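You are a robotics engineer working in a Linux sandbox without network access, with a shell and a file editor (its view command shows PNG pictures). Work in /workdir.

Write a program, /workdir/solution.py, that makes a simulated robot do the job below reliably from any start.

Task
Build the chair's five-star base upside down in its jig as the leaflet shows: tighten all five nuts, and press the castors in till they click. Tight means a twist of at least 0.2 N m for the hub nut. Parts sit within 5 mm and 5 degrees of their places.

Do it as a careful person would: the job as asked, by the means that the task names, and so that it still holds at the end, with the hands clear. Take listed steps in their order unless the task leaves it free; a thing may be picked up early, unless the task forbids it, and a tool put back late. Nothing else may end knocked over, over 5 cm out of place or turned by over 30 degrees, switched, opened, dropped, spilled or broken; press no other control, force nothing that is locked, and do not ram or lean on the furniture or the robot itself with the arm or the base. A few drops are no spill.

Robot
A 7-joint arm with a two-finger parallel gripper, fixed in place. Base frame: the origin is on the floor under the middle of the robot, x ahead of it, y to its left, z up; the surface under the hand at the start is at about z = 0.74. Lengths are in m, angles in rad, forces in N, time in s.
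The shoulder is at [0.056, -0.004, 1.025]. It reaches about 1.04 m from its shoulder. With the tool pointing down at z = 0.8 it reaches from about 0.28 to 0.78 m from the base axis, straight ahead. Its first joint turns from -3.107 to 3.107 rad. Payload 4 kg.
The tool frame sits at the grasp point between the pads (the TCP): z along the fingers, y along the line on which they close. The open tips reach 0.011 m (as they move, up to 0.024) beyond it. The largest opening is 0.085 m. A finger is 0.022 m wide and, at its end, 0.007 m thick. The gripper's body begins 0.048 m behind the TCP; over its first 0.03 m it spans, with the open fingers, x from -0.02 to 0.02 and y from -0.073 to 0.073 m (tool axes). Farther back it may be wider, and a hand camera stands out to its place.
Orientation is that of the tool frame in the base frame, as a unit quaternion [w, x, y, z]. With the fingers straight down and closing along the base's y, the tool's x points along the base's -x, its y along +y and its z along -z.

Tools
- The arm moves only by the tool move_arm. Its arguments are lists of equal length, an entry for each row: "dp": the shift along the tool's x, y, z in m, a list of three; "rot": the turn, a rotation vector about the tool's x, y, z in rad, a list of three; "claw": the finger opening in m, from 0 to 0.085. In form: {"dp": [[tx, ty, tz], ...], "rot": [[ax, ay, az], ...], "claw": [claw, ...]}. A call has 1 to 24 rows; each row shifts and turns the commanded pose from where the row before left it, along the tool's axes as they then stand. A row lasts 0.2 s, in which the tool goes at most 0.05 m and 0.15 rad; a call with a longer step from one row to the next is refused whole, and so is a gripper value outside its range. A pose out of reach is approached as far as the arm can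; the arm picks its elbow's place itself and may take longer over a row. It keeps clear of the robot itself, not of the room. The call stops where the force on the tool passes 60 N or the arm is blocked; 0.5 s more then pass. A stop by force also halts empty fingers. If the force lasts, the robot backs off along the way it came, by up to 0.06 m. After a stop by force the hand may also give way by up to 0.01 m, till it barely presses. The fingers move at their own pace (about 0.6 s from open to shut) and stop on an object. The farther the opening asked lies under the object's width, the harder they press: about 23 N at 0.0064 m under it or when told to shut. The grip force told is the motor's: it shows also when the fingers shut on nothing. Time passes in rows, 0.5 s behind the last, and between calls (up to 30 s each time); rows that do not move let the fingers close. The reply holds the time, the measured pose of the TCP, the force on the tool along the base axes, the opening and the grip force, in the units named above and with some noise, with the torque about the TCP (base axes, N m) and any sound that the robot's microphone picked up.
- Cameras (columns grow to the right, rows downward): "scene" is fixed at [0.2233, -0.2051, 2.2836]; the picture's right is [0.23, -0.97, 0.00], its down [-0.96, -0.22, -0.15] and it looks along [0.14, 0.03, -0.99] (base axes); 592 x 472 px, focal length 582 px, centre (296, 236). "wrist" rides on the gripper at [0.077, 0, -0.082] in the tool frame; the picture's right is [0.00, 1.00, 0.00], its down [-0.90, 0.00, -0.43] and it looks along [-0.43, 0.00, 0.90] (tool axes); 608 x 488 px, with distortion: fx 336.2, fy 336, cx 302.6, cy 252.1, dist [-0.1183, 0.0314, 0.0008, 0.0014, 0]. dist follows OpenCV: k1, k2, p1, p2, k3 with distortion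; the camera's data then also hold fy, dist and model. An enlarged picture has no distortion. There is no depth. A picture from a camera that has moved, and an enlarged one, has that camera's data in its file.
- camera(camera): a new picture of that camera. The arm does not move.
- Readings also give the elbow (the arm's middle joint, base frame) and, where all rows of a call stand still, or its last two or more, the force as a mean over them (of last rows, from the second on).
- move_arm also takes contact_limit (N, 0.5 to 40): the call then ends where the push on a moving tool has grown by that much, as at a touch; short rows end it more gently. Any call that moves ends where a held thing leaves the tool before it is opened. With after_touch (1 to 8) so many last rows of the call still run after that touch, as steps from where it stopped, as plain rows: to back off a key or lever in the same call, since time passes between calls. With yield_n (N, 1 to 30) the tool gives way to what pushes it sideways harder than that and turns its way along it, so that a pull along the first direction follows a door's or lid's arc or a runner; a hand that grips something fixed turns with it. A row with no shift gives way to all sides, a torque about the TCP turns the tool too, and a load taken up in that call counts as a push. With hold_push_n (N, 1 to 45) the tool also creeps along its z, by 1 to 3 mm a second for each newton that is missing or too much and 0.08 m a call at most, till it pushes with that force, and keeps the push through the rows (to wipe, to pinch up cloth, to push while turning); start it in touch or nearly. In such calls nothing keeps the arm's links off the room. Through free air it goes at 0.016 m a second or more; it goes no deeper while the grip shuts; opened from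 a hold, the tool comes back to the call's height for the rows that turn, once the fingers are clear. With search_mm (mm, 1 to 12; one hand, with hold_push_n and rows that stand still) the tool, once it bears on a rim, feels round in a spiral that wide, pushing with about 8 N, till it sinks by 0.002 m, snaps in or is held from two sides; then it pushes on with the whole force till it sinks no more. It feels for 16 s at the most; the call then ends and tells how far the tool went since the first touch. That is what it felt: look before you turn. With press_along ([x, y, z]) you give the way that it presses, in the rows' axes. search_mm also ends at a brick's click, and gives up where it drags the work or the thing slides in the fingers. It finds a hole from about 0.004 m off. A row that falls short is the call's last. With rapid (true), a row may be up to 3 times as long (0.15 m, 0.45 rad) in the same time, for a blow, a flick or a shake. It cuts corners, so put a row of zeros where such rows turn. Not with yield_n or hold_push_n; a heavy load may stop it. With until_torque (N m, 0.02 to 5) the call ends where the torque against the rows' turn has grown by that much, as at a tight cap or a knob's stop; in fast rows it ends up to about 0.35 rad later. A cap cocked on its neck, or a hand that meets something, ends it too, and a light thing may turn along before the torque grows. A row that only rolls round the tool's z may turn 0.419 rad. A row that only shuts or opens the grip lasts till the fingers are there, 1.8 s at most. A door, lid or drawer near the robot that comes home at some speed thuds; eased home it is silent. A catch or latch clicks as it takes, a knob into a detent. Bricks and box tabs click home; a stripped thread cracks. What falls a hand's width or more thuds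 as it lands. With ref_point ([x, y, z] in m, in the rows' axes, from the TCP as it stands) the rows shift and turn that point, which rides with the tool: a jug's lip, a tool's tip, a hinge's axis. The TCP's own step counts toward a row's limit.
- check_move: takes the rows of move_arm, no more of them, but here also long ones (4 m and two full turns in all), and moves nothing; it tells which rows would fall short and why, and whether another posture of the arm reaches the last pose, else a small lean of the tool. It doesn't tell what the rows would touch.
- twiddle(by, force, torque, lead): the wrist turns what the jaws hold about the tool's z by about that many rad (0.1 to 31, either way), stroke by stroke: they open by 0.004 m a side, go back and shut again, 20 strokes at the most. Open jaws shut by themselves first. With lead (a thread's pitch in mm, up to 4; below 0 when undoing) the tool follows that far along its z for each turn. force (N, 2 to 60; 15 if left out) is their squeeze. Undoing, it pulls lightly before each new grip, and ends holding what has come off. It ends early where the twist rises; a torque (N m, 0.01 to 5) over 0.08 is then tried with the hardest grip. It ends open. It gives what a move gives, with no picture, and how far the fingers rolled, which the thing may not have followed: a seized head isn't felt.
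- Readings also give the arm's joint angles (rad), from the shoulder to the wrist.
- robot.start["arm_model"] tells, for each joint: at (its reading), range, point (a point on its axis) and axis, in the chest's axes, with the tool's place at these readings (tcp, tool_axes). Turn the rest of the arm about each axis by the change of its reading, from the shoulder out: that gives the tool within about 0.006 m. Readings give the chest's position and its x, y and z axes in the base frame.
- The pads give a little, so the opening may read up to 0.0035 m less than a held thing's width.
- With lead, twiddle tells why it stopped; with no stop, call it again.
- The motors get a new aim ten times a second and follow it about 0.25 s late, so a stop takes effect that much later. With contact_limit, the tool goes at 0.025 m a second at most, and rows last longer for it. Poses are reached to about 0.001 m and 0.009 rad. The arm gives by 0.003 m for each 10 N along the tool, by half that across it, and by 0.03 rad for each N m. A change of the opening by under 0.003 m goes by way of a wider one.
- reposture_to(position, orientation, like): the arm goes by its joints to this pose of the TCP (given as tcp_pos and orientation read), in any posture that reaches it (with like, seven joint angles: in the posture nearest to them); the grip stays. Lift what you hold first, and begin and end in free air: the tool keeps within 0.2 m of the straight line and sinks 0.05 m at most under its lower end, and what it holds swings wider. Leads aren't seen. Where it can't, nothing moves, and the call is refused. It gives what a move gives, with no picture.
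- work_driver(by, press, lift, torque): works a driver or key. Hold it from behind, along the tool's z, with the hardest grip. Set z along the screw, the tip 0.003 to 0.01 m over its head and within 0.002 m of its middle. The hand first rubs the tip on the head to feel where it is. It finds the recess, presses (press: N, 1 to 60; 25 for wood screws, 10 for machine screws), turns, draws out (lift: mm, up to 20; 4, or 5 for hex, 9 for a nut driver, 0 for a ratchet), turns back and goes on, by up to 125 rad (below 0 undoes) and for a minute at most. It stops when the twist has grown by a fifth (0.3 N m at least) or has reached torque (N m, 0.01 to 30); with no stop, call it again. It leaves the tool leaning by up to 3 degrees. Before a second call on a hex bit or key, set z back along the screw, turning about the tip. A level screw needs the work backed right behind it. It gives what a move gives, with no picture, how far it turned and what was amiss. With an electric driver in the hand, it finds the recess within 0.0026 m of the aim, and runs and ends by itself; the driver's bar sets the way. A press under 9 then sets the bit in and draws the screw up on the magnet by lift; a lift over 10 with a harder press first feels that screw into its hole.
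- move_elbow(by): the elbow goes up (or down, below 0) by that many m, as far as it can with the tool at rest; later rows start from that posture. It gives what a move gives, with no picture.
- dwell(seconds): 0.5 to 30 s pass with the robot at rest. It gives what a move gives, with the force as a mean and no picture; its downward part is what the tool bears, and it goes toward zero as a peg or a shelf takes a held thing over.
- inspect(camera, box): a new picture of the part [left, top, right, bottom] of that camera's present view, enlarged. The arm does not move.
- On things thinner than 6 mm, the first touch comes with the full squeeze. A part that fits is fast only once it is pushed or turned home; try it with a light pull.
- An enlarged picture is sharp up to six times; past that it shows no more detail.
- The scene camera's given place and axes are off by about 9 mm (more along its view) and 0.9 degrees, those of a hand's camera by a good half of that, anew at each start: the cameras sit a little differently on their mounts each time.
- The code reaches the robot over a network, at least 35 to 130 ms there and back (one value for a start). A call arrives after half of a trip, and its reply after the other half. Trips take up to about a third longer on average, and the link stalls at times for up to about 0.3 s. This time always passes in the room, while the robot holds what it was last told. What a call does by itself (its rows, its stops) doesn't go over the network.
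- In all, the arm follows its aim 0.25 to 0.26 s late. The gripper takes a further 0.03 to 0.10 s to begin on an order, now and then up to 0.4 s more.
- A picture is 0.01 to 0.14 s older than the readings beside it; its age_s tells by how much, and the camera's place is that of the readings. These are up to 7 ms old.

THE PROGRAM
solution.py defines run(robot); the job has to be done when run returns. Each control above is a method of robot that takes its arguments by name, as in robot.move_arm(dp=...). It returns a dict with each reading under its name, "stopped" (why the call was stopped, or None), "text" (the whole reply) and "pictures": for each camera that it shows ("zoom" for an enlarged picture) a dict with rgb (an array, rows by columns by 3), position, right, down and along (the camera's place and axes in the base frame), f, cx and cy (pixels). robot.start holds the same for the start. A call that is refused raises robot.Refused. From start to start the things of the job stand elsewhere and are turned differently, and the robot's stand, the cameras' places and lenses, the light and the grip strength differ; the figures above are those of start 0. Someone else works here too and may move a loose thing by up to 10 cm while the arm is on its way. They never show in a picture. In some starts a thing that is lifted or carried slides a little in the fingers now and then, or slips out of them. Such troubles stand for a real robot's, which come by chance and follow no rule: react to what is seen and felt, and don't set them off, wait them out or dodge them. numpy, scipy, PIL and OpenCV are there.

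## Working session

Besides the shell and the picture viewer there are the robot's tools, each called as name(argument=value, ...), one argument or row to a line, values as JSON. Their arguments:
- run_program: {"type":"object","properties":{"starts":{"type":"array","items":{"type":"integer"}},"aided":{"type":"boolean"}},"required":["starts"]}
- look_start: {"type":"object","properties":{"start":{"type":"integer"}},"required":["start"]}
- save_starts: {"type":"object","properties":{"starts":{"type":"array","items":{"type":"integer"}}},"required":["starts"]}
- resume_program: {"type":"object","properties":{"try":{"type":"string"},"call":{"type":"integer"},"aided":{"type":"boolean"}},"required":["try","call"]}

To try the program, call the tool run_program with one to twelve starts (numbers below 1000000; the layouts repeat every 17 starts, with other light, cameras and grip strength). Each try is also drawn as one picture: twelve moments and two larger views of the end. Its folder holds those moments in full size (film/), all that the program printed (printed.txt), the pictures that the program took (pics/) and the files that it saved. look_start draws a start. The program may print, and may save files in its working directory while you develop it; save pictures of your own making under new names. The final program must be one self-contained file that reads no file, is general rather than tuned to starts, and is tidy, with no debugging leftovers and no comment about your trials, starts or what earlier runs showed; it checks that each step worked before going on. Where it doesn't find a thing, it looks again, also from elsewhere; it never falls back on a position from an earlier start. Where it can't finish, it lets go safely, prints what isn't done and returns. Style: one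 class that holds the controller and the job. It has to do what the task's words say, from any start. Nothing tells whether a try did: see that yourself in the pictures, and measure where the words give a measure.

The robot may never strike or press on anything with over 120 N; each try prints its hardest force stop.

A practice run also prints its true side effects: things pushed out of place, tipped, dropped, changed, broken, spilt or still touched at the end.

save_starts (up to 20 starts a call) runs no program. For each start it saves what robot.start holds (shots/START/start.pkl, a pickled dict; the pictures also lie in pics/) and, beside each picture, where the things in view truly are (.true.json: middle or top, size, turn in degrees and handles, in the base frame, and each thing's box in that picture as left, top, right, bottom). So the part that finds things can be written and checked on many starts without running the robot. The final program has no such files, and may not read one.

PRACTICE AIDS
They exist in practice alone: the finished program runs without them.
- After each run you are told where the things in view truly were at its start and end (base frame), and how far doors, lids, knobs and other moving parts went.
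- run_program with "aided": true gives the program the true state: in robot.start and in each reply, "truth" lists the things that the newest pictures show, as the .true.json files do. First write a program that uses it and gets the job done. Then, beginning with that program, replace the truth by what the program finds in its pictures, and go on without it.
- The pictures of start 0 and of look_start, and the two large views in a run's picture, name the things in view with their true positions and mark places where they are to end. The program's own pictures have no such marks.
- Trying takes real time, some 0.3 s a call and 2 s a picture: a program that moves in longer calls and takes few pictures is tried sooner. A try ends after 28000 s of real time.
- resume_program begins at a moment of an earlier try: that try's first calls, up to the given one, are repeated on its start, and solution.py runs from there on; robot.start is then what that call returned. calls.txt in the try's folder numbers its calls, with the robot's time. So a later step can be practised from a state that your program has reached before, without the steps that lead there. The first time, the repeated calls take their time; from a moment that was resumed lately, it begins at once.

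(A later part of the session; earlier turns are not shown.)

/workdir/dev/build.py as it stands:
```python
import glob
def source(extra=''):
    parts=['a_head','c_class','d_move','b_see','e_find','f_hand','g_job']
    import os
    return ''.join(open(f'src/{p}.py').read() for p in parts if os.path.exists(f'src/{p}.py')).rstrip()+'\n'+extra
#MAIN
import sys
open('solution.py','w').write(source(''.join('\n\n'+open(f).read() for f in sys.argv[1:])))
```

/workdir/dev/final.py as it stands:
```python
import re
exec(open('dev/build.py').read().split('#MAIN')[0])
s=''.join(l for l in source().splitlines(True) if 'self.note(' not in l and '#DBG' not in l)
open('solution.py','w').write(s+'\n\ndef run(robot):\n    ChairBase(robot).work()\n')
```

```bash
cd /workdir; python3 dev/final.py; wc solution.py; sed -n 1,470p solution.py
```

```text
 1719 10799 93598 solution.py
"""Builds a chair's five-star base upside down in its jig: hub, legs, clamp plate, nuts, castors.

Every thing is a model made of convex solids. The wrist camera finds a part by its colour and outline and
measures it, on the table and again in the hand, by fitting the model's edges to the picture. Poses are
4x4 matrices in the base frame. A step that fails raises RuntimeError; the part is then sought again,
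turned back upright by regrasping if it has fallen over, and the step is repeated.
"""
from itertools import product
from types import SimpleNamespace

import cv2
import numpy as np
from numpy.linalg import inv, norm
from scipy import ndimage
from scipy.spatial import ConvexHull
from scipy.spatial.transform import Rotation

UP = np.array([0.0, 0.0, 1.0])
FIFTH = 2 * np.pi / 5
TABLE = 0.74                   # rough height of the table; the jig gives the exact one
SHOULDER = np.array([0.06, 0.0, 1.025])
UPPER_ARM, FOREARM, WRIST = 0.421, 0.314, 0.3095
SPAN = (0.255, 0.725)          # usable distances from the shoulder to the wrist joint
STRENGTH = 34.5                # the shoulder's usable torque
OPEN = 0.085
AREA = np.array([(0.1, -0.95), (1.15, 0.95)])      # corners of the maps
CELL, FINE = 0.003, 0.001                          # grids of the colour maps and of the height maps

STUD_CIRCLE, STUD_TOP = 0.066, 0.0595      # on the hub, from its underside
LEG_LENGTH, SOCKET_TOP = 0.204, 0.038      # on a leg, from the foot of its root hole
AXLE = (0.019, 0.0, 0.063)                 # on a castor, from the end of its stem
PITCH_MM, THREAD = 1.25, 0.0066            # a nut's pitch, and how far it is screwed down
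TORQUE = 0.27                              # asked of each nut, with a reserve over the 0.2 N m that it needs


def pose(at=(0, 0, 0), turn=(0, 0, 0)):
    """Pose from a position and a rotation vector."""
    result = np.eye(4)
    result[:3, :3], result[:3, 3] = Rotation.from_rotvec(turn).as_matrix(), at
    return result


BACK = pose((0, 0, -0.04))                     # how the hand draws back from a thing
RACKED = pose((0, 0, 0.0085), (0, 0.05, 0))    # how a castor stands over the table in its rack


def spin(angle):
    return pose(turn=angle * UP)


def spins(count):
    return [spin(2 * np.pi * k / count) for k in range(count)]


def turned_about(point, turn):
    return pose(point) @ turn @ inv(pose(point))


def raised(frame, height):
    return pose(height * UP) @ frame


def placed(frame, points):
    return np.asarray(points) @ frame[:3, :3].T + frame[:3, 3]


def rotation(frame):
    return Rotation.from_matrix(frame[:3, :3]).as_rotvec()


def yaw(frame):
    """Turn about the vertical of a pose, or of each in an array, whether its z points up or down."""
    sign = np.sign(frame[..., 2, 2])
    return np.arctan2(frame[..., 1, 0] - sign * frame[..., 0, 1], frame[..., 0, 0] + sign * frame[..., 1, 1])


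def tilt(frame):
    return np.arccos(np.clip(frame[..., 2, 2], -1, 1))


def wrap(angle):
    return (angle + np.pi) % (2 * np.pi) - np.pi


def polar(point):
    """Bearing and distance of a point from the arm's first joint."""
    x, y = point[..., 0] - SHOULDER[0], point[..., 1] - SHOULDER[1]
    return np.arctan2(y, x), np.hypot(x, y)


def around(bearing, distance, height):
    return np.array([SHOULDER[0] + distance * np.cos(bearing), SHOULDER[1] + distance * np.sin(bearing), height])


def hand_pose(at, heading, lean=0.0):
    """Fingers down and the camera towards the heading; lean swings the fingertips that way."""
    return pose(at, heading * UP) @ pose(turn=(0, -lean, 0)) @ pose(turn=(np.pi, 0, 0))


def arm_shape(tool):
    """For a tool pose, elbow up: the distance and bearing of the wrist, and the slopes of upper arm and forearm."""
    line = tool[..., :3, 3] - WRIST * tool[..., :3, 2] - SHOULDER
    span = norm(line, axis=-1)
    slope = np.arcsin(line[..., 2] / span)
    upper, lower = (np.arccos(np.clip((one ** 2 + span ** 2 - other ** 2) / (2 * one * span), -1, 1))
                    for one, other in ((UPPER_ARM, FOREARM), (FOREARM, UPPER_ARM)))
    return span, np.arctan2(line[..., 1], line[..., 0]), slope + upper, slope - lower


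def joint_angles(tool):
    """The arm's plainest posture for a tool pose."""
    _, bearing, upper, lower = arm_shape(tool)
    wrist = inv(spin(bearing) @ pose(turn=(0, np.pi / 2 - lower, 0))) @ tool
    sign = 1 if wrist[0, 2] > 0 else -1
    return [bearing, np.pi / 2 - upper, 0.0, upper - lower, -np.arctan2(sign * wrist[1, 2], sign * wrist[0, 2]),
            sign * tilt(wrist), np.arctan2(sign * wrist[2, 1], sign * wrist[2, 0])]


def tool_pose(joints):
    """Where the tool stands at these joint angles."""
    tool = pose(SHOULDER, joints[0] * UP)
    for bend, length, roll in zip(joints[1::2], (UPPER_ARM, FOREARM, WRIST), joints[2::2]):
        tool = tool @ pose(turn=(0, bend, 0)) @ pose(length * UP, -roll * UP)
    return tool @ spin(np.pi)


def wrist_bend(tool):
    """The way the fingers point, along the forearm and upwards from it."""
    _, bearing, _, slope = arm_shape(tool)
    outward, upward = np.cos(bearing) * tool[..., 0, 2] + np.sin(bearing) * tool[..., 1, 2], tool[..., 2, 2]
    return np.cos(slope) * outward + np.sin(slope) * upward, np.cos(slope) * upward - np.sin(slope) * outward


def in_reach(tool):
    """Whether the arm gets to a tool pose with its wrist neither straight nor bent to the limit."""
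    span, bearing, _, _ = arm_shape(tool)
    along = wrist_bend(tool)[0]
    return (SPAN[0] < span) & (span < SPAN[1]) & (np.cos(2.0) < along) & (along < np.cos(0.15)) & (abs(bearing) < 2)


def within_reach(tool):
    """The nearest pose to which the arm stretches at the same height and attitude."""
    wrist = placed(tool, (0, 0, -WRIST))
    bearing, distance = polar(wrist)
    limits = np.sqrt(np.maximum(np.square(SPAN) - (wrist[2] - SHOULDER[2]) ** 2, 0))
    return pose(around(bearing, np.clip(distance, *limits), wrist[2]) - wrist) @ tool


def strain(tool):
    """How awkward a tool pose is for the arm; infinite where it or the way up from it is out of reach."""
    span, bearing, _, _ = arm_shape(tool)
    lean = np.pi - tilt(tool)
    cost = 0.3 * lean ** 2 + 0.003 * wrap(yaw(tool) - bearing) ** 2 + 5 * np.maximum(0, span - SPAN[1] + 0.03)
    cost += 2 * np.maximum(0, wrist_bend(tool)[1] + 0.3)
    room_to_rise = in_reach(raised(tool, 0.05)) & (wrist_bend(raised(tool @ BACK @ BACK, 0.04))[0] > np.cos(2.0))
    return np.where(in_reach(tool) & room_to_rise & (lean < 1.1), cost, np.inf)


def burden(tool, weight):
    """Torque on the shoulder at a tool pose, with a load of that weight in the hand."""
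    _, _, upper, lower = arm_shape(tool)
    elbow = UPPER_ARM * np.cos(upper)
    return 19.4 * elbow + 19.6 * (elbow + FOREARM * np.cos(lower)) + (11.1 + weight) * polar(tool[:3, 3])[1]


def fingertip(width):
    """How far the fingertips reach beyond the TCP at this opening."""
    return np.sqrt(0.0575 ** 2 - (width / 2 - 0.0057) ** 2) - 0.033


def circle(radius, x=0.0, y=0.0, corners=32):
    angles = np.arange(corners) * 2 * np.pi / corners
    return (x, y) + radius / np.cos(np.pi / corners) * np.c_[np.cos(angles), np.sin(angles)]


def rounded(centres, radius):
    """Outline of a convex polygon whose corners are arcs about these centres."""
    points = np.vstack([circle(radius, x, y, 20) for x, y in centres])
    return points[ConvexHull(points).vertices]


def oblong(start, end, half, radius):
    return rounded(product((start + radius, end - radius), (radius - half, half - radius)), radius)


def prism(outline, *heights):
    return np.vstack([np.c_[outline, np.full(len(outline), z)] for z in heights])


def fivefold(solids):
    return [placed(turn, solid) for turn in spins(5) for solid in solids]


def skin(solids, spacing):
    """Points spread over the surfaces of convex solids, with all their corners."""
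    points = []
    for corners in solids:
        for a, b, c in corners[ConvexHull(corners).simplices]:
            steps = np.linspace(0, 1, int(max(norm(b - a), norm(c - a)) / spacing) + 2)
            shares = np.stack(np.meshgrid(steps, steps), -1).reshape(-1, 2)
            points.append(a + shares[shares.sum(1) < 1.001] @ [b - a, c - a])
    points = np.vstack(points)
    return np.vstack([points[np.unique((points / spacing).round(), axis=0, return_index=True)[1]], *solids])


def outside(body, points):
    """How far points lie outside a convex body."""
    return (points @ body.planes[:, :3].T + body.planes[:, 3]).max(1)


def gap(model, points):
    """How near points come to a model, up to 0.01 m; below zero where they lie in it."""
    least = 0.01
    for body in model.bodies:
        least = outside(body, points[norm(points - body.middle, axis=1) < body.radius + least]).min(initial=least)
    return least


def height_at(heights, points):
    """Values of a height map under these points."""
    cells = np.clip(((points[..., :2] - AREA[0]) / FINE).astype(int), 0, np.array(heights.shape) - 1)
    return heights[cells[..., 0], cells[..., 1]]


def headroom(heights, frames, points):
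    """How far the points, at a pose or at each in an array, stand over a height map."""
    points = points @ np.swapaxes(frames[..., :3, :3], -1, -2) + frames[..., None, :3, 3]
    return (points[..., 2] - height_at(heights, points)).min(-1)


def edge_samples(start, end, one, other, spacing):
    """Samples of an edge: place, direction and the normals of the two faces that meet there."""
    count = max(1, round(norm(end - start) / spacing))
    return [(start + (k + 0.5) / count * (end - start), (end - start) / norm(end - start), one, other)
            for k in range(count)]


def convex_body(corners, spacing):
    hull = ConvexHull(corners)
    normals, edges = hull.equations[:, :3], []
    for (face, k), other in np.ndenumerate(hull.neighbors):
        if other > face and normals[face] @ normals[other] < 0.9999:
            edges += edge_samples(*corners[np.delete(hull.simplices[face], k)], normals[face], normals[other], spacing)
    middle = corners.mean(0)
    return SimpleNamespace(corners=corners, planes=np.unique(hull.equations.round(6), axis=0), edges=np.array(edges),
                           middle=middle, radius=norm(corners - middle, axis=1).max())


def shape(solids, marks=(), bores=(), spacing=0.003):
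    """Model from the corners of convex solids and from outlines on level faces; of a bore only the near side shows."""
    bodies, edges = [convex_body(corners, spacing) for corners in solids], []
    for body in bodies:
        gaps = [outside(other, body.edges[:, 0]) for other in bodies if other is not body]
        edges += list(body.edges[np.min(gaps, axis=0) > 1e-4] if gaps else body.edges)
    for outline, is_bore in [(mark, False) for mark in marks] + [(bore, True) for bore in bores]:
        for start, end in zip(outline, np.roll(outline, -1, 0)):
            edges += edge_samples(start, end, UP, np.cross(UP, end - start) if is_bore else -UP, spacing)
    return SimpleNamespace(bodies=bodies, edges=np.array(edges), corners=np.vstack(solids))


def jig_fittings():
    """The white parts on one arm of the jig: the hub's stop, the leg's pad and its two guides."""
    stop = placed(spin(FIFTH / 2), prism(oblong(0.079, 0.088, 0.017, 0.002), 0.012, 0.0185))
    pad = prism(oblong(0.225, 0.2866, 0.024, 0.003), 0.012, 0.02)
    return [stop, pad] + [prism(oblong(0.226, 0.247, 0.0035, 0.001) + (0, y), 0.02, 0.031) for y in (0.0185, -0.0185)]


def jig_shape():
    arm = prism(oblong(0.0, 0.292, 0.0277, 0.008), 0.0, 0.012)
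    return shape([prism(circle(0.101, corners=90), 0.0, 0.012)] + fivefold([arm] + jig_fittings()[:2]),
                 marks=fivefold([prism(circle(0.004, 0.15, corners=16), 0.0122)]), spacing=0.005)


def leaflet_shape():
    """The leaflet on its slanting stand, from the middle of its lower edge."""
    return shape([np.array([(x, y, z) for x, z in ((0.0, 0.003), (0.14, 0.266), (0.14, 0.003))
                            for y in (0.209, -0.209)])], spacing=0.005)


def stud_solid(x):
    shank, end = circle(0.004, x, corners=16), circle(0.003, x, corners=16)
    return np.vstack([prism(shank, 0.008, STUD_TOP - 0.001), prism(end, STUD_TOP)])


def pentagon_shape(thickness, collar, solids=(), bores=()):
    outline = rounded([0.0785 * turn[:2, 0] for turn in spins(5)], 0.014)
    return shape([prism(outline, 0.0, thickness), prism(circle(0.0285), 0.0, collar)] + fivefold(solids),
                 bores=[prism(circle(0.025), collar)] + fivefold(bores))


def leg_shape():
    top = prism(oblong(-0.0135, 0.0335, 0.0135, 0.003), 0.032)
    root = np.vstack([prism(oblong(-0.015, 0.035, 0.015, 0.0045), 0.0, 0.0305), top])
    shaft = np.array([(x, side * (half - inset), z)
                      for x, half, height in ((0.035, 0.015, 0.031), (0.192, 0.0115, 0.0235)) for side in (1, -1)
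                      for inset, z in ((0.004, 0), (0, 0.004), (0, height - 0.004), (0.004, height))])
    boss, hole = circle(0.0146, LEG_LENGTH), circle(0.0045, corners=24)
    model = shape([root, shaft, np.vstack([prism(circle(0.012, LEG_LENGTH), 0.0), prism(boss, 0.003, SOCKET_TOP)])],
                  marks=[top, prism(hole, 0.032), prism(hole, 0.0), prism(boss, SOCKET_TOP),
                         prism(circle(0.0062, LEG_LENGTH, corners=24), SOCKET_TOP)])
    flanks = [sample for k, side in ((1, 1), (2, 1), (5, -1), (6, -1))
              for sample in edge_samples(shaft[k], shaft[k + 8], (0, side, 1.1), (0, -side, 1.1), 0.003)]
    model.edges = np.vstack([model.edges, flanks])
    return model


def castor_shape(frame):
    upright = pose(AXLE, (np.pi / 2, 0, 0))
    wheels = [np.vstack([prism(circle(0.0248), 0.0105 * side, 0.0228 * side),
                         prism(circle(0.0238), 0.0098 * side, 0.024 * side)]) for side in (1, -1)]
    caps = [prism(circle(0.0126), 0.024 * side, 0.0255 * side) for side in (1, -1)]
    stem = np.vstack([prism(circle(0.0053), 0.003, 0.022), prism(circle(0.004), 0.0)])
    housing = prism(oblong(-0.02, 0.02, 0.019, 0.008), -0.0099, 0.0099)
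    barrel = np.vstack([prism(circle(0.0098), 0.022), prism(circle(0.0077), 0.051)])
    solids = [placed(upright, solid) for solid in wheels + caps + [housing]] + [stem, barrel]
    return shape([placed(frame, solid) for solid in solids], spacing=0.002)


def nut_shape():
    lobes, collar = circle(0.0123, corners=12), circle(0.0092, corners=24)
    body = np.vstack([prism(lobes, 0.004, 0.0135), prism(circle(0.0116, corners=12), 0.014), prism(collar, 0.002)])
    rings = [prism(circle(radius, corners=24), z) for radius, z in product((0.0042, 0.0059), (0.0, 0.014))]
    return shape([body, prism(collar, 0.0, 0.002)], marks=rings + [prism(collar, 0.0)], spacing=0.0015)


def finger_solids(width, tip=None):
    inner, tip = width / 2, tip or fingertip(width)
    links = [(0.011, [(inner, tip), (inner + 0.007, tip), (inner + 0.013, tip - 0.0375), (inner, tip - 0.0375)]),
             (0.0135, [(inner + 0.013, tip - 0.033), (inner + 0.031, tip - 0.048), (0.07, -0.085), (0.02, -0.08)]),
             (0.0195, [(inner + 0.003, tip - 0.04), (inner + 0.014, tip - 0.044), (0.02, -0.08), (0.01, -0.07)])]
    return [np.array([(x, side * y, z) for x in (half, -half) for y, z in outline])
            for (half, outline), side in product(links, (1, -1))]


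def palm_solid(margin=0.0):
    return prism(circle(0.04 + margin, corners=12), margin - 0.078, -0.16)


def kind_of(name, model, **traits):
    """A kind of thing: how it looks, lies, is gripped and is put in place.

    level: height of its outline. fold: its symmetry. turns: ways round that look alike from above.
    lookalikes: turns that leave it filling much the same room.
    twist: how far a first guess may be turned. support: least share of its edges that must show.
    attitudes: turns from upright in which it can lie, handiest first, each with the tilt from which it falls into it.
    holds: points between the pads, each with its closing line and a cost. bite: how far the fingertips pass that point.
    side: the hand's largest sideways lean on it. entry: height over the seat at which the close fit begins.
    pins: the points that have to line up there. front: how far they must stand out on the camera's side.
    feel: the push that tells a miss. slack: how far off its aim it still finds its way in.
    """
    usual = dict(count=1, colour="grey", fold=1, turns=1, twist=0.08, support=0.45, attitudes=[((0, 0, 0), 0.0)],
                 lookalikes=[], side=0.0, pins=[(0, 0, 0)], front=-1.0, feel=2.0, slack=0.0012, weight=2.0)
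    middle = (model.corners.min(0) + model.corners.max(0)) / 2 * (UP if "fold" in traits else 1)
    return SimpleNamespace(name=name, model=model, middle=middle, size=norm(model.corners - middle, axis=1).max(),
                           skin=skin([body.corners for body in model.bodies], 0.008), **{**usual, **traits})


def thing_of(kind, frame, place=None, sure=True):
    """A thing at a pose. place: the number of the seat that it is on. sure: whether it was seen there."""
    return SimpleNamespace(kind=kind, frame=frame, place=place, sure=sure)


def middle_of(thing):
    return placed(thing.frame, thing.kind.middle)


def slants(kind, frame):
    """How far a thing at this pose is tilted from each of its attitudes."""
    ups = np.array([pose(turn=turn)[2, :3] for turn, _ in kind.attitudes])
    return np.arccos(np.clip(np.max([ups @ (frame @ turn)[2, :3] for turn in spins(kind.fold)], axis=0), -1, 1))


def attitude_of(kind, frame):
    return int(slants(kind, frame).argmin())


def matched(kind, frame, other):
    """Of the poses in which a thing looks the same as in this one, the nearest to the other."""
    return min((frame @ turn for turn in spins(kind.fold)), key=lambda one: norm(one - other))


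def misfit(kind, frame, other):
    """How far a thing's corners lie apart at two poses, its symmetry apart."""
    return norm(placed(matched(kind, frame, other) - other, kind.model.corners), axis=1).max()


def fixture_kinds():
    rack = shape([prism(oblong(-0.189, 0.189, 0.0245, 0.002), 0.0, 0.029)], spacing=0.005)
    return (kind_of("jig", jig_shape(), colour="wood", level=0.012, fold=5),
            kind_of("jig's fittings", shape(fivefold(jig_fittings()), spacing=0.005), fold=5),
            kind_of("rack", rack, colour="wood", level=0.015, fold=2, twist=0.04, support=0.35),
            kind_of("racked castor", castor_shape(RACKED), count=5, level=0.07, turns=4, twist=0.25, support=0.55),
            kind_of("leaflet", leaflet_shape(), colour="any", level=0.01, turns=2, support=0.6))


def part_kinds():
    def all_round(height, count, cost=0.0):
        return [((0, 0, height), turn[:3, 0], cost) for turn in spins(2 * count)[:count]]

    x, y, z = np.eye(3)
    quarter = np.pi / 2
    studs = [STUD_CIRCLE * turn[:3, 0] for turn in spins(5)]
    hole = prism(circle(0.0045, STUD_CIRCLE, corners=16), 0.006)
    shaft = [((along, 0, height), line, cost) for along, cost in ((0.078, 0.0), (0.055, 0.6), (0.1, 0.6))
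             for height, line in ((0.016, y), (0.0145, z))]
    treads = [(AXLE + offset * y, (np.cos(angle), 0, np.sin(angle)), 1.0)
              for offset, angle in product((0.0185, -0.0185), np.radians(np.arange(0, 180, 20)))]
    return (
        kind_of("hub", pentagon_shape(0.008, 0.0395, solids=[stud_solid(STUD_CIRCLE)]), level=0.006, fold=5,
                support=0.55, holds=all_round(0.032, 20), bite=0.012, width=0.0565, opening=0.072, entry=0.007,
                pins=studs, weight=6.0),
        kind_of("leg", leg_shape(), count=5, level=0.03, turns=2, support=0.4,
                lookalikes=[turned_about((0.102, 0, 0.014), end @ pose(turn=k * quarter * x))
                            for end in spins(2) for k in range(4)],
                attitudes=[(quarter * turn, 0.0) for turn in (0 * x, -y, x, -x, 2 * x)],
                holds=shaft, bite=0.012, width=0.0283, opening=0.042, side=0.45, entry=STUD_TOP - 0.008, front=0.03,
                feel=0.9),
        kind_of("clamp plate", pentagon_shape(0.006, 0.022, bores=[hole]), level=0.005, fold=5,
                holds=all_round(0.016, 20), bite=0.007, width=0.0565, opening=0.072, entry=STUD_TOP - 0.04, pins=studs),
        kind_of("nut", nut_shape(), count=5, colour="orange", level=0.011, fold=12, twist=0.26,
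                lookalikes=[turned_about(0.008 * z, pose(turn=2 * quarter * x))],
                attitudes=[(0 * x, 0.7), (quarter * x, 0.2), (2 * quarter * x, 0.0)],
                holds=all_round(0.009, 6) + all_round(0.006, 6, 0.3), bite=0.006, width=0.0255, opening=0.038,
                side=0.25, entry=0.0065, feel=1.5),
        kind_of("castor", castor_shape(pose()), count=5, level=0.025, twist=0.25, support=0.55,
                lookalikes=[turned_about(AXLE, end @ pose(turn=angle * y))
                            for end, angle in product(spins(2), np.radians(np.arange(0, 360, 30)))],
                attitudes=[(0.94 * y, 0.45), (-1.71 * y, 0.45), (quarter * x, 0.0), (-quarter * x, 0.0)],
                holds=[(AXLE, y, 0.0)] + treads, bite=0.016, width=0.052, opening=0.066, entry=0.0215, front=0.03,
                slack=0.002))


class ChairBase:
    """The controller and the job."""

    def __init__(self, robot):
        self.robot = robot
        self.chance = np.random.default_rng(0)
        self.claw, self.heard = OPEN, ""
        self.held = None                # the part in the hand: kind, grip, pinch, cant
        self.read(robot.start)
        self.camera_in_tool = inv(self.tool) @ self.mount_of(robot.start["pictures"]["wrist"])
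        camera = placed(self.camera_in_tool, prism(oblong(-0.028, 0.028, 0.025, 0.006), -0.033, 0.011))
        self.hand_body = skin([palm_solid(0.003), camera, prism(circle(0.05, corners=8), -0.16, -WRIST)], 0.009)
        self.correction = np.eye(4)     # the camera's true pose in its given one
        self.table, self.table_tint, self.desk = TABLE, None, None
        self.surveys = 0
        self.setbacks = 0               # failed steps since the last part came home
        self.jig, self.fittings, self.rack, self.racked, self.leaflet = fixture_kinds()
        self.hub, self.leg, self.plate, self.nut, self.castor = self.kinds = part_kinds()
        self.fixed = []                 # the jig, first, and the other fixtures
        self.loose = []                 # parts lying about, in the order in which to take them
        self.built = []                 # parts that are home

    def things(self, but=None):
        return [thing for thing in self.fixed + self.loose + self.built if thing is not but]

    def forget(self, thing):
        self.loose = [other for other in self.loose if other is not thing]

    # Moving

    def read(self, reply):
        w, x, y, z = reply["orientation"]
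        self.tool = pose(reply["tcp_pos"], Rotation.from_quat([x, y, z, w]).as_rotvec())
        self.width, self.joints = reply["width"], reply["joint angles"]
        self.force = np.array(reply.get("mean force", reply["force"]))
        self.heard += str(reply.get("heard") or "")
        if self.held and (self.width < 0.5 * self.held.kind.width or "left the tool" in (reply["stopped"] or "")):
            raise RuntimeError(f"the {self.part_with().kind.name} slipped out of the fingers")
```

```bash
cd /workdir; sed -n 470,960p solution.py
```

```text
            raise RuntimeError(f"the {self.part_with().kind.name} slipped out of the fingers")
        return reply

    def carried(self):
        return thing_of(self.held.kind, self.tool @ self.held.grip, sure=False)

    def part_with(self):
        """Counts the held part as loose again, and as the next to be looked for."""
        self.loose.insert(0, self.carried())
        self.held = None
        return self.loose[0]

    def follow(self, path, still=0, **options):
        """Runs through these tool poses, one a row, and rests for some rows. Returns why it stopped, if it did."""
        rows = [inv(before) @ after for before, after in zip([self.tool] + path, path)] + [np.eye(4)] * still
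        for first in range(0, len(rows), 24):
            if first and not self.is_at(path[:first][-1], slack=2):
                break
            batch = rows[first:first + 24]
            try:
                reply = self.read(self.robot.move_arm(dp=[row[:3, 3].tolist() for row in batch],
                                                      rot=[rotation(row).tolist() for row in batch],
                                                      claw=[self.claw] * len(batch), **options))
            except self.robot.Refused as reason:
                raise RuntimeError(f"a move was refused: {reason}") from reason
            if reply["stopped"]:
                return reply["stopped"]
        return None

    def is_at(self, target, slack=1):
        error = inv(self.tool) @ target
        return norm(error[:3, 3]) < 0.015 * slack and norm(rotation(error)) < 0.05 * slack

    def straight(self, target, step=0.03, **options):
        """Moves the TCP, or the origin of what it holds, along a straight line."""
        grip = self.held.grip if self.held else np.eye(4)
        start, end = self.tool @ grip, target @ grip
        shift, turn = end[:3, 3] - start[:3, 3], rotation(inv(start) @ end)
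        count = int(max(norm(shift) / step, norm(turn) / 0.1)) + 1
        return self.follow([pose(shift * k / count) @ start @ pose(turn=turn * k / count) @ inv(grip)
                            for k in range(1, count + 1)], **options)

    def creep(self, target, limit, step=0.004):
        """Moves to the target, unless a push of that many newtons builds up. Tells whether one did."""
        free = self.force
        for _ in range(3):
            if not self.straight(target, step, contact_limit=limit):
                return False
            self.follow([], still=3)
            if norm(self.force - free) > limit / 2:
                break
        return True

    def nudge(self, target, still=0):
        """One small step to the target's height and most of the way to the rest of it, since small moves overshoot."""
        shift = (target[:3, 3] - self.tool[:3, 3]) * (0.65, 0.65, 1.0)
        self.straight(pose(shift) @ self.tool @ pose(turn=0.65 * rotation(inv(self.tool) @ target)), still=still)

    def settle(self, target, pins=((0, 0, 0),)):
        """Nudges the tool until the pins, given in its axes, stand where they would at the target, or it is held up."""
        free = self.force
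        for tolerance in np.linspace(0.0003, 0.0008, 14):
            error = placed(target, pins) - placed(self.tool, pins)
            askew = norm(rotation(inv(self.tool) @ target))
            if norm(error * (1, 1, 0.4), axis=1).max() < tolerance and askew < 25 * tolerance:
                break
            if norm(self.force - free) > 5:
                break
            self.nudge(target)

    def set_claw(self, opening):
        if opening != self.claw:
            self.claw = opening
            self.follow([], still=1)

    def weigh(self, rows=8):
        """Mean upward force on the tool at rest."""
        self.follow([], still=rows)
        return self.force[2]

    def relief(self, things, margin):
        """Height map of the table with these things on it, each widened by the margin."""
        heights = np.full(((AREA[1] - AREA[0]) / FINE).astype(int), self.table, np.float32)
        for thing in things:
            for body in thing.kind.model.bodies:
                corners, planes = placed(thing.frame, body.corners), body.planes @ inv(thing.frame)
                outline = np.clip((corners[:, :2] - AREA[0]) / FINE, 0, np.array(heights.shape) - 1).astype(np.int32)
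                low = outline.min(0)
                mask = np.zeros(outline.max(0) - low + 1, np.uint8)
                cells = np.argwhere(cv2.fillConvexPoly(mask, cv2.convexHull(np.fliplr(outline - low).copy()), 1)) + low
                roof = planes[planes[:, 2] > 0.2]
                tops = -((AREA[0] + (cells + 0.5) * FINE) @ roof[:, :2].T + roof[:, 3]) / roof[:, 2]
                heights[tuple(cells.T)] = np.maximum(heights[tuple(cells.T)], tops.min(1, initial=corners[:, 2].max()))
        return ndimage.maximum_filter(heights, 2 * round(margin / FINE) + 1)

    def safe_heights(self, tools):
        """TCP heights at which the hand and its load, posed like this, pass over all that is or may be there."""
        movable = [thing for thing in self.loose if thing.kind is not self.castor]
        heights = np.maximum(self.relief(self.things(), 0.015), self.relief(movable, 0.1))
        floor = 0.02 if self.held else 0.05 if self.fixed and all(thing.sure for thing in self.loose) else 0.12
        heights = np.maximum(heights, self.table + floor)
        return tools[:, 2, 3] + 0.012 - headroom(heights, tools, self.hand_points())

    def hand_points(self):
        """Points on the hand and its load, in the tool's axes."""
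        load = [placed(self.held.grip, self.held.kind.skin)] if self.held else []
        return np.vstack([self.hand_body, skin(finger_solids(self.width), 0.005), *load])

    def under_open_sky(self, tool):
        """A tool pose, drawn back along the fingers as far as is needed for the way up from it to be free."""
        tools = np.array([tool @ pose(-back * UP) for back in np.arange(0, 0.13, 0.02)])
        return tools[np.argmax(headroom(self.relief(self.things(), 0.008), tools, self.hand_points()) > 0)]

    def route(self, target):
        """Tool poses that rise, swing round the first joint over what is in the way, and sink to the target.

        For the swing the hand gives up as much of its lean as keeps the wrist from straightening or bending too far.
        """
        def coordinates(tool, joints):
            bearing, distance = polar(tool[:3, 3])
            roll = joints[4] + joints[6]
            return np.r_[bearing, distance, tool[2, 3], roll + wrap(yaw(tool) - bearing - roll),
                         rotation(spin(-bearing) @ tool @ inv(hand_pose((0, 0, 0), yaw(tool) - bearing)))]

        def tools_at(points):
            return np.array([within_reach(pose(around(*point[:3]), point[0] * UP) @ pose(turn=point[4:])
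                                          @ hand_pose((0, 0, 0), point[3])) for point in points])

        def line(one, other):
            return np.linspace(one, other, int(norm((other - one) * [200, 200, 200, 50, 50, 50, 50])) + 2)

        start, end = coordinates(self.tool, self.joints), coordinates(target, joint_angles(target))
        if abs(end[3]) > 2.9 and abs(end[3] - start[3]) > np.pi and abs(start[3]) > 2:
            end[3] -= 2 * np.pi * np.sign(end[3])
        for lean in np.linspace(1, 0, 4):
            kept = np.array([1, 1, 1, 1, lean, lean, lean])
            first, last = line(start, start * kept), line(end * kept, end)
            flight = np.vstack([first, line(first[-1], last[0]), last])
            needed = np.maximum(flight[:, 2], self.safe_heights(tools_at(flight)))
            flight[:, 2] = (needed - 0.002 * abs(np.subtract.outer(*[np.arange(len(flight))] * 2))).max(1)
            along, upward = wrist_bend(tools_at(flight[len(first):-len(last)]))
            if along.min() > np.cos(1.95) and abs(upward).min() > 0.15:
                break
        step, path = 0.027 if self.held else 0.039, [self.tool]
        for stretch in (line(start, flight[0]), flight, line(flight[-1], end)):
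            for tool in tools_at(stretch):
                row = inv(path[-1]) @ tool
                if norm(row[:3, 3]) > step or norm(rotation(row)) > 0.115:
                    path.append(tool)
            path.append(tool)
        return path[1:]

    def travel(self, target):
        """Takes the route to the target; where the arm's posture can't follow it, once more from the plainest one."""
        for again in (False, True):
            if again or abs(self.joints[0]) > 2 or self.joints[5] < 0 and abs(self.joints[4]) > 1.7:
                self.untangle()
            elif abs(self.joints[2]) > 0.8:
                self.read(self.robot.move_elbow(by=0.2))
            path = self.route(target)
            stopped = self.follow(path)
            if not stopped and not self.is_at(path[-1]) and self.is_at(path[-1], slack=3):
                stopped = self.straight(path[-1])
            if self.is_at(path[-1]):
                return
            if norm(self.force) > 15:
                raise RuntimeError(f"the arm was stopped on its way: {stopped}")
        raise RuntimeError("the arm fell short")

    def untangle(self):
        """Takes the hand well over the table, and then the arm by its joints, in stages, into its plainest posture."""
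        self.straight(within_reach(raised(self.tool, max(0.0, self.table + 0.25 - self.tool[2, 3]))))
        bearing, height = polar(self.tool[:3, 3])[0], self.tool[2, 3]
        plain = joint_angles(hand_pose(around(bearing, 0.42, self.table + 0.33), bearing))
        stages = 1 + int(abs(np.subtract(self.joints, plain)[:6]).max() / 0.7)
        for joints in np.linspace(self.joints, plain, stages + 1)[1:]:
            tool = tool_pose(joints)
            tool[2, 3] = max(tool[2, 3], min(height, self.table + 0.25))
            x, y, z, w = Rotation.from_matrix(tool[:3, :3]).as_quat()
            try:
                self.read(self.robot.reposture_to(position=tool[:3, 3].tolist(), orientation=[w, x, y, z],
                                                  like=joints.tolist()))
            except self.robot.Refused as reason:
                print(f"a change of posture was refused: {reason}")

    # Seeing

    @staticmethod
    def mount_of(data):
        axes = np.array([data["right"], data["down"], data["along"]]).T
        return pose(data["position"], Rotation.from_matrix(axes).as_rotvec())

    def picture(self):
        """A new view from the wrist camera."""
        data = self.robot.camera(camera="wrist")["pictures"]["wrist"]
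        return SimpleNamespace(image=cv2.GaussianBlur(data["rgb"].astype(np.float32), (0, 0), 0.8),
                               mount=self.mount_of(data), focal=np.array([data["f"], data.get("fy", data["f"])]),
                               centre=np.array([data["cx"], data["cy"]]) - 0.5, dist=data.get("dist", [0] * 5),
                               tool=self.tool, hand=shape(finger_solids(self.width) + [palm_solid()], spacing=0.005))

    def eye(self, view):
        return view.mount @ self.correction

    @staticmethod
    def pixels(view, points):
        """Pixels of points given in the camera's axes; those far outside its field stay far outside."""
        flat = points[..., :2] / np.maximum(points[..., 2:], 0.005)
        x, y = flat[..., 0], flat[..., 1]
        k1, k2, p1, p2, _ = view.dist
        square = np.minimum(x * x + y * y, 2.0)
        scale = 1 + k1 * square + k2 * square ** 2 + 2 * (p1 * y + p2 * x) * (square < 2.0)
        return (flat * scale[..., None] + square[..., None] * (p2, p1)) * view.focal + view.centre

    def project(self, view, points):
        return self.pixels(view, placed(inv(self.eye(view)), points))

    @staticmethod
    def hidden(points, eye, model, frame, margin):
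        """Which points the model, grown by the margin, hides from the eye."""
        points, eye = placed(inv(frame), points), placed(inv(frame), eye)
        rays = (points - eye) / norm(points - eye, axis=1)[:, None]
        result = np.zeros(len(points), bool)
        for body in model.bodies:
            near = (rays @ (body.middle - eye)) ** 2 > norm(body.middle - eye) ** 2 - (body.radius + 0.005) ** 2
            if not near.any():
                continue
            normals, offsets = body.planes[:, :3], body.planes[:, 3] - margin
            start = points[near] @ normals.T + offsets
            slope = normals @ eye + offsets - start
            crossing = -start / np.where(slope == 0, 1e-12, slope)
            enter = np.where(slope < 0, crossing, 0).max(1, initial=0)
            leave = np.where(slope >= 0, crossing, 1).min(1, initial=1)
            result[near] |= enter < leave
        return result

    def outline(self, model, frame, view, cover):
        """The model's edge samples that show in a view; cover lists other things that may hide them."""
        eye = self.eye(view)
        sight = placed(inv(frame), eye[:3, 3]) - model.edges[:, 0]
        facing = (model.edges[:, 2:] * sight[:, None]).sum(2) > 0
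        edges = model.edges[facing[:, 0] != facing[:, 1]]
        points = placed(frame, edges[:, 0])
        spots = self.project(view, points)
        shown = ((spots > 4) & (spots < np.array(view.image.shape[1::-1]) - 5)).all(1)
        screens = [(model, frame, -0.0002), (view.hand, view.tool, 0.001)]
        for screen in screens + [(thing.kind.model, thing.frame, 0.0005) for thing in cover]:
            shown[shown] = ~self.hidden(points[shown], eye[:3, 3], *screen)
        return edges[shown]

    def edge_profiles(self, model, views, cover, change, values, spread):
        """Across each edge sample: how its place moves with the values, and the picture's contrast per half pixel."""
        slopes, lines = [], []
        for view in views:
            def in_camera(these):
                frame, correction = change(these)
                return inv(view.mount @ correction) @ frame

            edges = self.outline(model, change(values)[0], view, cover)
            frame = in_camera(values)
            spots = self.pixels(view, placed(frame, edges[:, 0]))
            along = self.pixels(view, placed(frame, edges[:, 0] + 1e-4 * edges[:, 1])) - spots
            across = np.c_[-along[:, 1], along[:, 0]] / norm(along, axis=1)[:, None]
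            moved = [self.pixels(view, placed(in_camera(values + step), edges[:, 0]))
                     for step in 1e-5 * np.eye(len(values))]
            slopes.append(((np.array(moved) - spots) * across).sum(2).T / 1e-5)
            lines.append((view.image, spots, across))
        slopes = np.vstack(slopes)
        reach = int(2 * min(90, 6 + 1.5 * norm(slopes * spread, axis=1).max(initial=0)))
        steps = np.arange(-reach, reach + 1)[None, :, None] / 2
        profiles = [cv2.remap(image, (spots[:, None] + steps * across[:, None]).astype(np.float32), None,
                              cv2.INTER_CUBIC, borderMode=cv2.BORDER_REPLICATE)
                    for image, spots, across in lines if len(spots)]
        if len(slopes) < 12:
            return None, None
        return slopes, 2 * norm(ndimage.gaussian_filter1d(np.vstack(profiles), 1.2, axis=1, order=1), axis=2)

    def search(self, slopes, strength, spread):
        """The change within the spread that puts most edge samples on edges, by a narrowing random search."""
        every = max(1, len(slopes) // 400)
        slopes, strength = slopes[::every], strength[::every]
        rows, reach = np.arange(len(slopes)), strength.shape[1] // 2
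        typical = 2 * np.median(norm(slopes * spread, axis=1))
        best = np.zeros((1, len(spread)))
        for scale in (1.0, 0.35, 0.12, 0.04):
            tries = best[self.chance.integers(len(best), size=2000)]
            tries = np.vstack([best, np.clip(tries + scale * self.chance.uniform(-1, 1, tries.shape), -1, 1)])
            slack = max(1.5, typical * scale / 6)
            reward = ndimage.gaussian_filter1d(ndimage.maximum_filter1d(strength, int(slack) * 2 + 1), slack / 2)
            columns = np.clip(reach + 2 * (tries * spread) @ slopes.T + 0.5, 0, 2 * reach).astype(int)
            best = tries[np.argsort(0.02 * (tries ** 2).mean(1) - reward[rows, columns].mean(1))[:25]]
        return best[0] * spread

    def align(self, model, views, change, spread, cover=()):
        """Fits values, each off by up to its spread; change(values) gives the model's pose and the camera's correction.

        Returns the values and the share of the model's edges that the pictures bear out.
        """
        spread = np.asarray(spread, float)
        values, support = np.zeros(len(spread)), 0.0
        for scale in (1.0, 0.2, 0.0, 0.0, 0.0):
            slopes, contrast = self.edge_profiles(model, views, cover, change, values, spread * scale)
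            if slopes is None:
                return values, 0.0
            before, after = np.roll(contrast, 1, 1), np.roll(contrast, -1, 1)
            strength = np.where((contrast >= before) & (contrast >= after), contrast ** 2 / (contrast ** 2 + 25), 0)
            if scale:
                values = values + self.search(slopes, strength, spread * scale)
                continue
            steps = (np.arange(contrast.shape[1]) - contrast.shape[1] // 2) / 2
            peak = np.arange(len(slopes)), np.argmax(strength * np.exp(-steps ** 2 / 6), axis=1)
            bend = np.minimum(before[peak] + after[peak] - 2 * contrast[peak], -1e-6)
            offsets = steps[peak[1]] + np.clip((before[peak] - after[peak]) / (4 * bend), -0.5, 0.5)
            step = np.zeros(len(values))
            for _ in range(6):
                misses = offsets - slopes @ step
                weighted = slopes.T * (strength[peak] / (1 + (misses / 0.6) ** 2))
                step = np.linalg.solve(weighted @ slopes + np.diag(6 / spread ** 2),
                                       weighted @ offsets - 6 * values / spread ** 2)
            values = values + step
            support = np.mean(strength[peak] * (abs(misses) < 1.2))
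        return values, support

    def measure(self, model, guess, views, spread, about=None, cover=()):
        """Pose of a model near a guess, and its support. The spread is along and round the axes of the frame about."""
        about = pose(guess[:3, 3]) if about is None else about
        spread = np.array(spread, float)
        free = spread > 0

        def change(values):
            full = np.zeros(6)
            full[free] = values
            return about @ pose(full[:3], full[3:]) @ inv(about) @ guess, self.correction

        values, support = self.align(model, views, change, spread[free], cover)
        return change(values)[0], support


    # Finding

    def viewpoint(self, point, distance, heading, lean):
        """Tool pose from which the point shows at that distance, in the middle of the picture above the fingers."""
        attitude = hand_pose((0, 0, 0), heading, lean)
        return pose(point - placed(attitude @ self.camera_in_tool, distance * np.array([0, -0.24, 0.97]))) @ attitude

    def look_at(self, point, distance, turn=0.0, lean=0.2):
        """A view of the point, turned so far from its bearing; the hand leans in or out as the arm needs."""
        bearing = polar(point)[0]
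        wanted = self.viewpoint(point, distance, bearing + turn, lean)
        swings = sorted(np.linspace(-0.7, 0.7, 15), key=abs)
        tools = [turned_about(point, pose(turn=swing * spin(bearing)[:3, 1])) @ wanted for swing in swings]
        tool = next((tool for tool in tools if in_reach(tool)), wanted)
        self.travel(raised(tool, max(0.0, self.safe_heights(tool[None])[0] - tool[2, 3])))
        return self.picture()

    def views_round(self, point, distance, turns, lean):
        """Views of a point with these turns, beginning at the end that is nearer for the wrist."""
        return [self.look_at(point, distance, turn, lean) for turn in turns[::1 if self.joints[6] > 0 else -1]]

    def survey(self):
        """Views of the whole work place, from other places each time."""
        shift, turn = ((0.0, -1.57), (-0.15, 1.57), (0.2, -1.2))[self.surveys % 3]
        self.surveys += 1
        bearings = np.linspace(-1.05, 0.95, 5) + shift
        if polar(self.tool[:3, 3])[0] > 0:
            bearings = bearings[::-1]
        return [self.look_at(around(bearing, 0.54, self.table), 0.49, turn) for bearing in bearings]

    @staticmethod
    def tints(view):
        """Red and blue against green, which shadows and exposure leave alone."""
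        logs = np.log(cv2.GaussianBlur(view.image, (0, 0), 1.0) + 8)
        return logs[..., ::2] - logs[..., 1:2]

    def region(self, view, *clouds):
        """Mask of the pixels that these convex clouds of points cover, with a small margin."""
        mask = np.zeros(view.image.shape[:2], np.uint8)
        for cloud in clouds:
            points = placed(inv(self.eye(view)), cloud)
            points = points[points[:, 2] > 0.01]
            if len(points):
                cv2.fillConvexPoly(mask, cv2.convexHull(self.pixels(view, points).round().astype(np.int32)), 1)
        return cv2.dilate(mask, np.ones((5, 5), np.uint8)) > 0

    def silhouette(self, view, model, frame):
        return self.region(view, *(placed(frame, body.edges[:, 0]) for body in model.bodies))

    def evidence(self, view, colour):
        """Where a view shows the colour with no known thing to account for it, and where it shows another colour."""
        red, blue = np.moveaxis(self.tints(view) - self.table_tint, 2, 0)
        table = (abs(red) < 0.13) & (abs(blue) < 0.05)
        shows = {"table": table, "any": ~table,
                 "grey": (red > 0.14) & (red < 0.5) & (blue > -0.12) | (blue > 0.25),
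                 "wood": (red > 0.2) & (red - blue < 0.75) & (blue < -0.11),
                 "orange": red - blue > 0.75}[colour]
        free = ~self.silhouette(view, view.hand, view.tool)
        unknown = shows & free
        if colour == "grey":
            corners = self.desk.points[self.desk.vertices]
            unknown &= self.region(view, prism(np.vstack(np.linspace(corners, np.roll(corners, 1, 0))), self.table))
        for thing in self.things():
            if thing.sure and (colour == thing.kind.colour or "any" in (colour, thing.kind.colour)):
                unknown &= ~self.silhouette(view, thing.kind.model, thing.frame)
        return unknown.astype(np.float32), (free & ~shows).astype(np.float32)

    def chart(self, views, colour, level):
        """Map of the work place at a height over the table: its cells, and how much of each shows the colour."""
        axes = [np.arange(*ends, CELL) for ends in AREA.T]
        grid = np.stack(np.meshgrid(*axes, self.table + level, indexing="ij"), -1)[:, :, 0]
        found, seen = np.zeros((2,) + grid.shape[:2], np.float32)
        for view in views:
            spots = self.project(view, grid).astype(np.float32)
            free = ~self.silhouette(view, view.hand, view.tool)
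            found += cv2.remap(self.evidence(view, colour)[0], spots, None, cv2.INTER_LINEAR)
            seen += cv2.remap(free.astype(np.float32), spots, None, cv2.INTER_LINEAR)
        return grid, found / np.maximum(seen, 0.5)

    def inland(self, points):
        """How far points lie within the edge of the work table."""
        return -(points[..., :2] @ self.desk.equations[:, :2].T + self.desk.equations[:, 2]).max(-1)

    def peaks(self, grid, score, least):
        """Cells on the work table at which a map has a peak of at least that height, the highest first."""
        score = score + self.chance.uniform(0, 1e-4, score.shape)
        cells = map(tuple, np.argwhere((score > least) & (score == ndimage.maximum_filter(score, 11))))
        return sorted((cell for cell in cells if self.inland(grid[cell]) > 0), key=lambda cell: -score[cell])

    @staticmethod
    def footprint(kind, frame):
        """The thing seen from above, as a square of cells about the frame's parent origin."""
        half = int(kind.size / CELL) + 6
        mask = np.zeros((2 * half + 1,) * 2, np.uint8)
        for body in kind.model.bodies:
            cells = (placed(frame, body.corners)[:, 1::-1] / CELL + half) * 16
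            cv2.fillConvexPoly(mask, cv2.convexHull(cells.round().astype(np.int32)), 1, shift=4)
        return mask

    def outlines_found(self, kind, views):
        """Upright poses at which the kind's outline is filled with its colour and has little of it round about."""
        grid, colour = self.chart(views, kind.colour, kind.level)
        centred, turn = pose(-kind.middle * (1, 1, 0)), 2 * np.pi / kind.fold / kind.turns
        angles = np.linspace(0, turn, int(turn * kind.size / 0.008) + 1, endpoint=False)
        best, which = np.zeros(colour.shape, np.float32), np.zeros(colour.shape)
        for angle in angles:
            mask = self.footprint(kind, spin(angle) @ centred)
            rim = cv2.dilate(mask, np.ones((7, 7), np.uint8)) - mask
            score = cv2.filter2D(colour, -1, mask / mask.sum() - rim / rim.sum(), borderType=cv2.BORDER_CONSTANT)
            which[score > best] = angle
            best = np.maximum(best, score)
        return [pose((*grid[cell][:2], self.table), which[cell] * UP) @ centred
                for cell in self.peaks(grid, best, 0.2)[:2 * kind.count + 3]]

    def recognise(self, kind, guess, views, spread):
        """Pose and support of a thing that lies as guessed but for a small shift and turn on the table."""
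        return self.measure(kind.model, guess, views, (spread, spread, 0, 0, 0, kind.twist),
                            pose(placed(guess, kind.middle)))

    def spot(self, kind, views, spread=0.01):
        """The things of a kind that lie upright on the table in these views."""
        fits, found = [], []
        for guess in self.outlines_found(kind, views):
            fits += [self.recognise(kind, turned_about(placed(guess, kind.middle), turn) @ guess, views, spread)
                     for turn in spins(kind.turns)]
        for frame, support in sorted(fits, key=lambda fit: -fit[1]):
            gaps = (gap(other.kind.model, placed(inv(other.frame) @ frame, kind.skin)) for other in found + self.loose)
            if support > kind.support and min(gaps, default=0.0) > -0.003:
                found.append(thing_of(kind, frame))
        return found[:kind.count]

    def take_stock(self):
        """Finds the fixtures and the parts; of each kind the farthest is to be taken first."""
        views = self.find_jig()
        self.fixed.append(thing_of(self.fittings, self.fixed[0].frame))
        self.fixed += self.spot(self.leaflet, views, 0.03)
        for more in range(3):
            racks = self.spot(self.rack, self.survey() if more else views, 0.012)
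            if racks:
                self.fixed += racks
                views.append(self.look_at(middle_of(racks[0]), 0.35, -1.57, 0.0))
                break
        self.loose += [thing_of(self.castor, thing.frame @ RACKED) for thing in self.spot(self.racked, views)]
        for kind in self.kinds[:-1]:
            self.loose += self.spot(kind, views)
        self.loose.sort(key=lambda thing: -polar(middle_of(thing))[1])

    def find_jig(self):
        """Finds the table and the jig. Returns the views of the work place."""
        self.set_claw(OPEN)
        for _ in range(3):
            views = self.survey()
            tints = np.vstack([self.tints(view)[20:280:4, 150:450:4].reshape(-1, 2) for view in views[1:-1]])
            counts, *bins = np.histogram2d(*tints.T, bins=50, range=[(-1, 1)] * 2)
```

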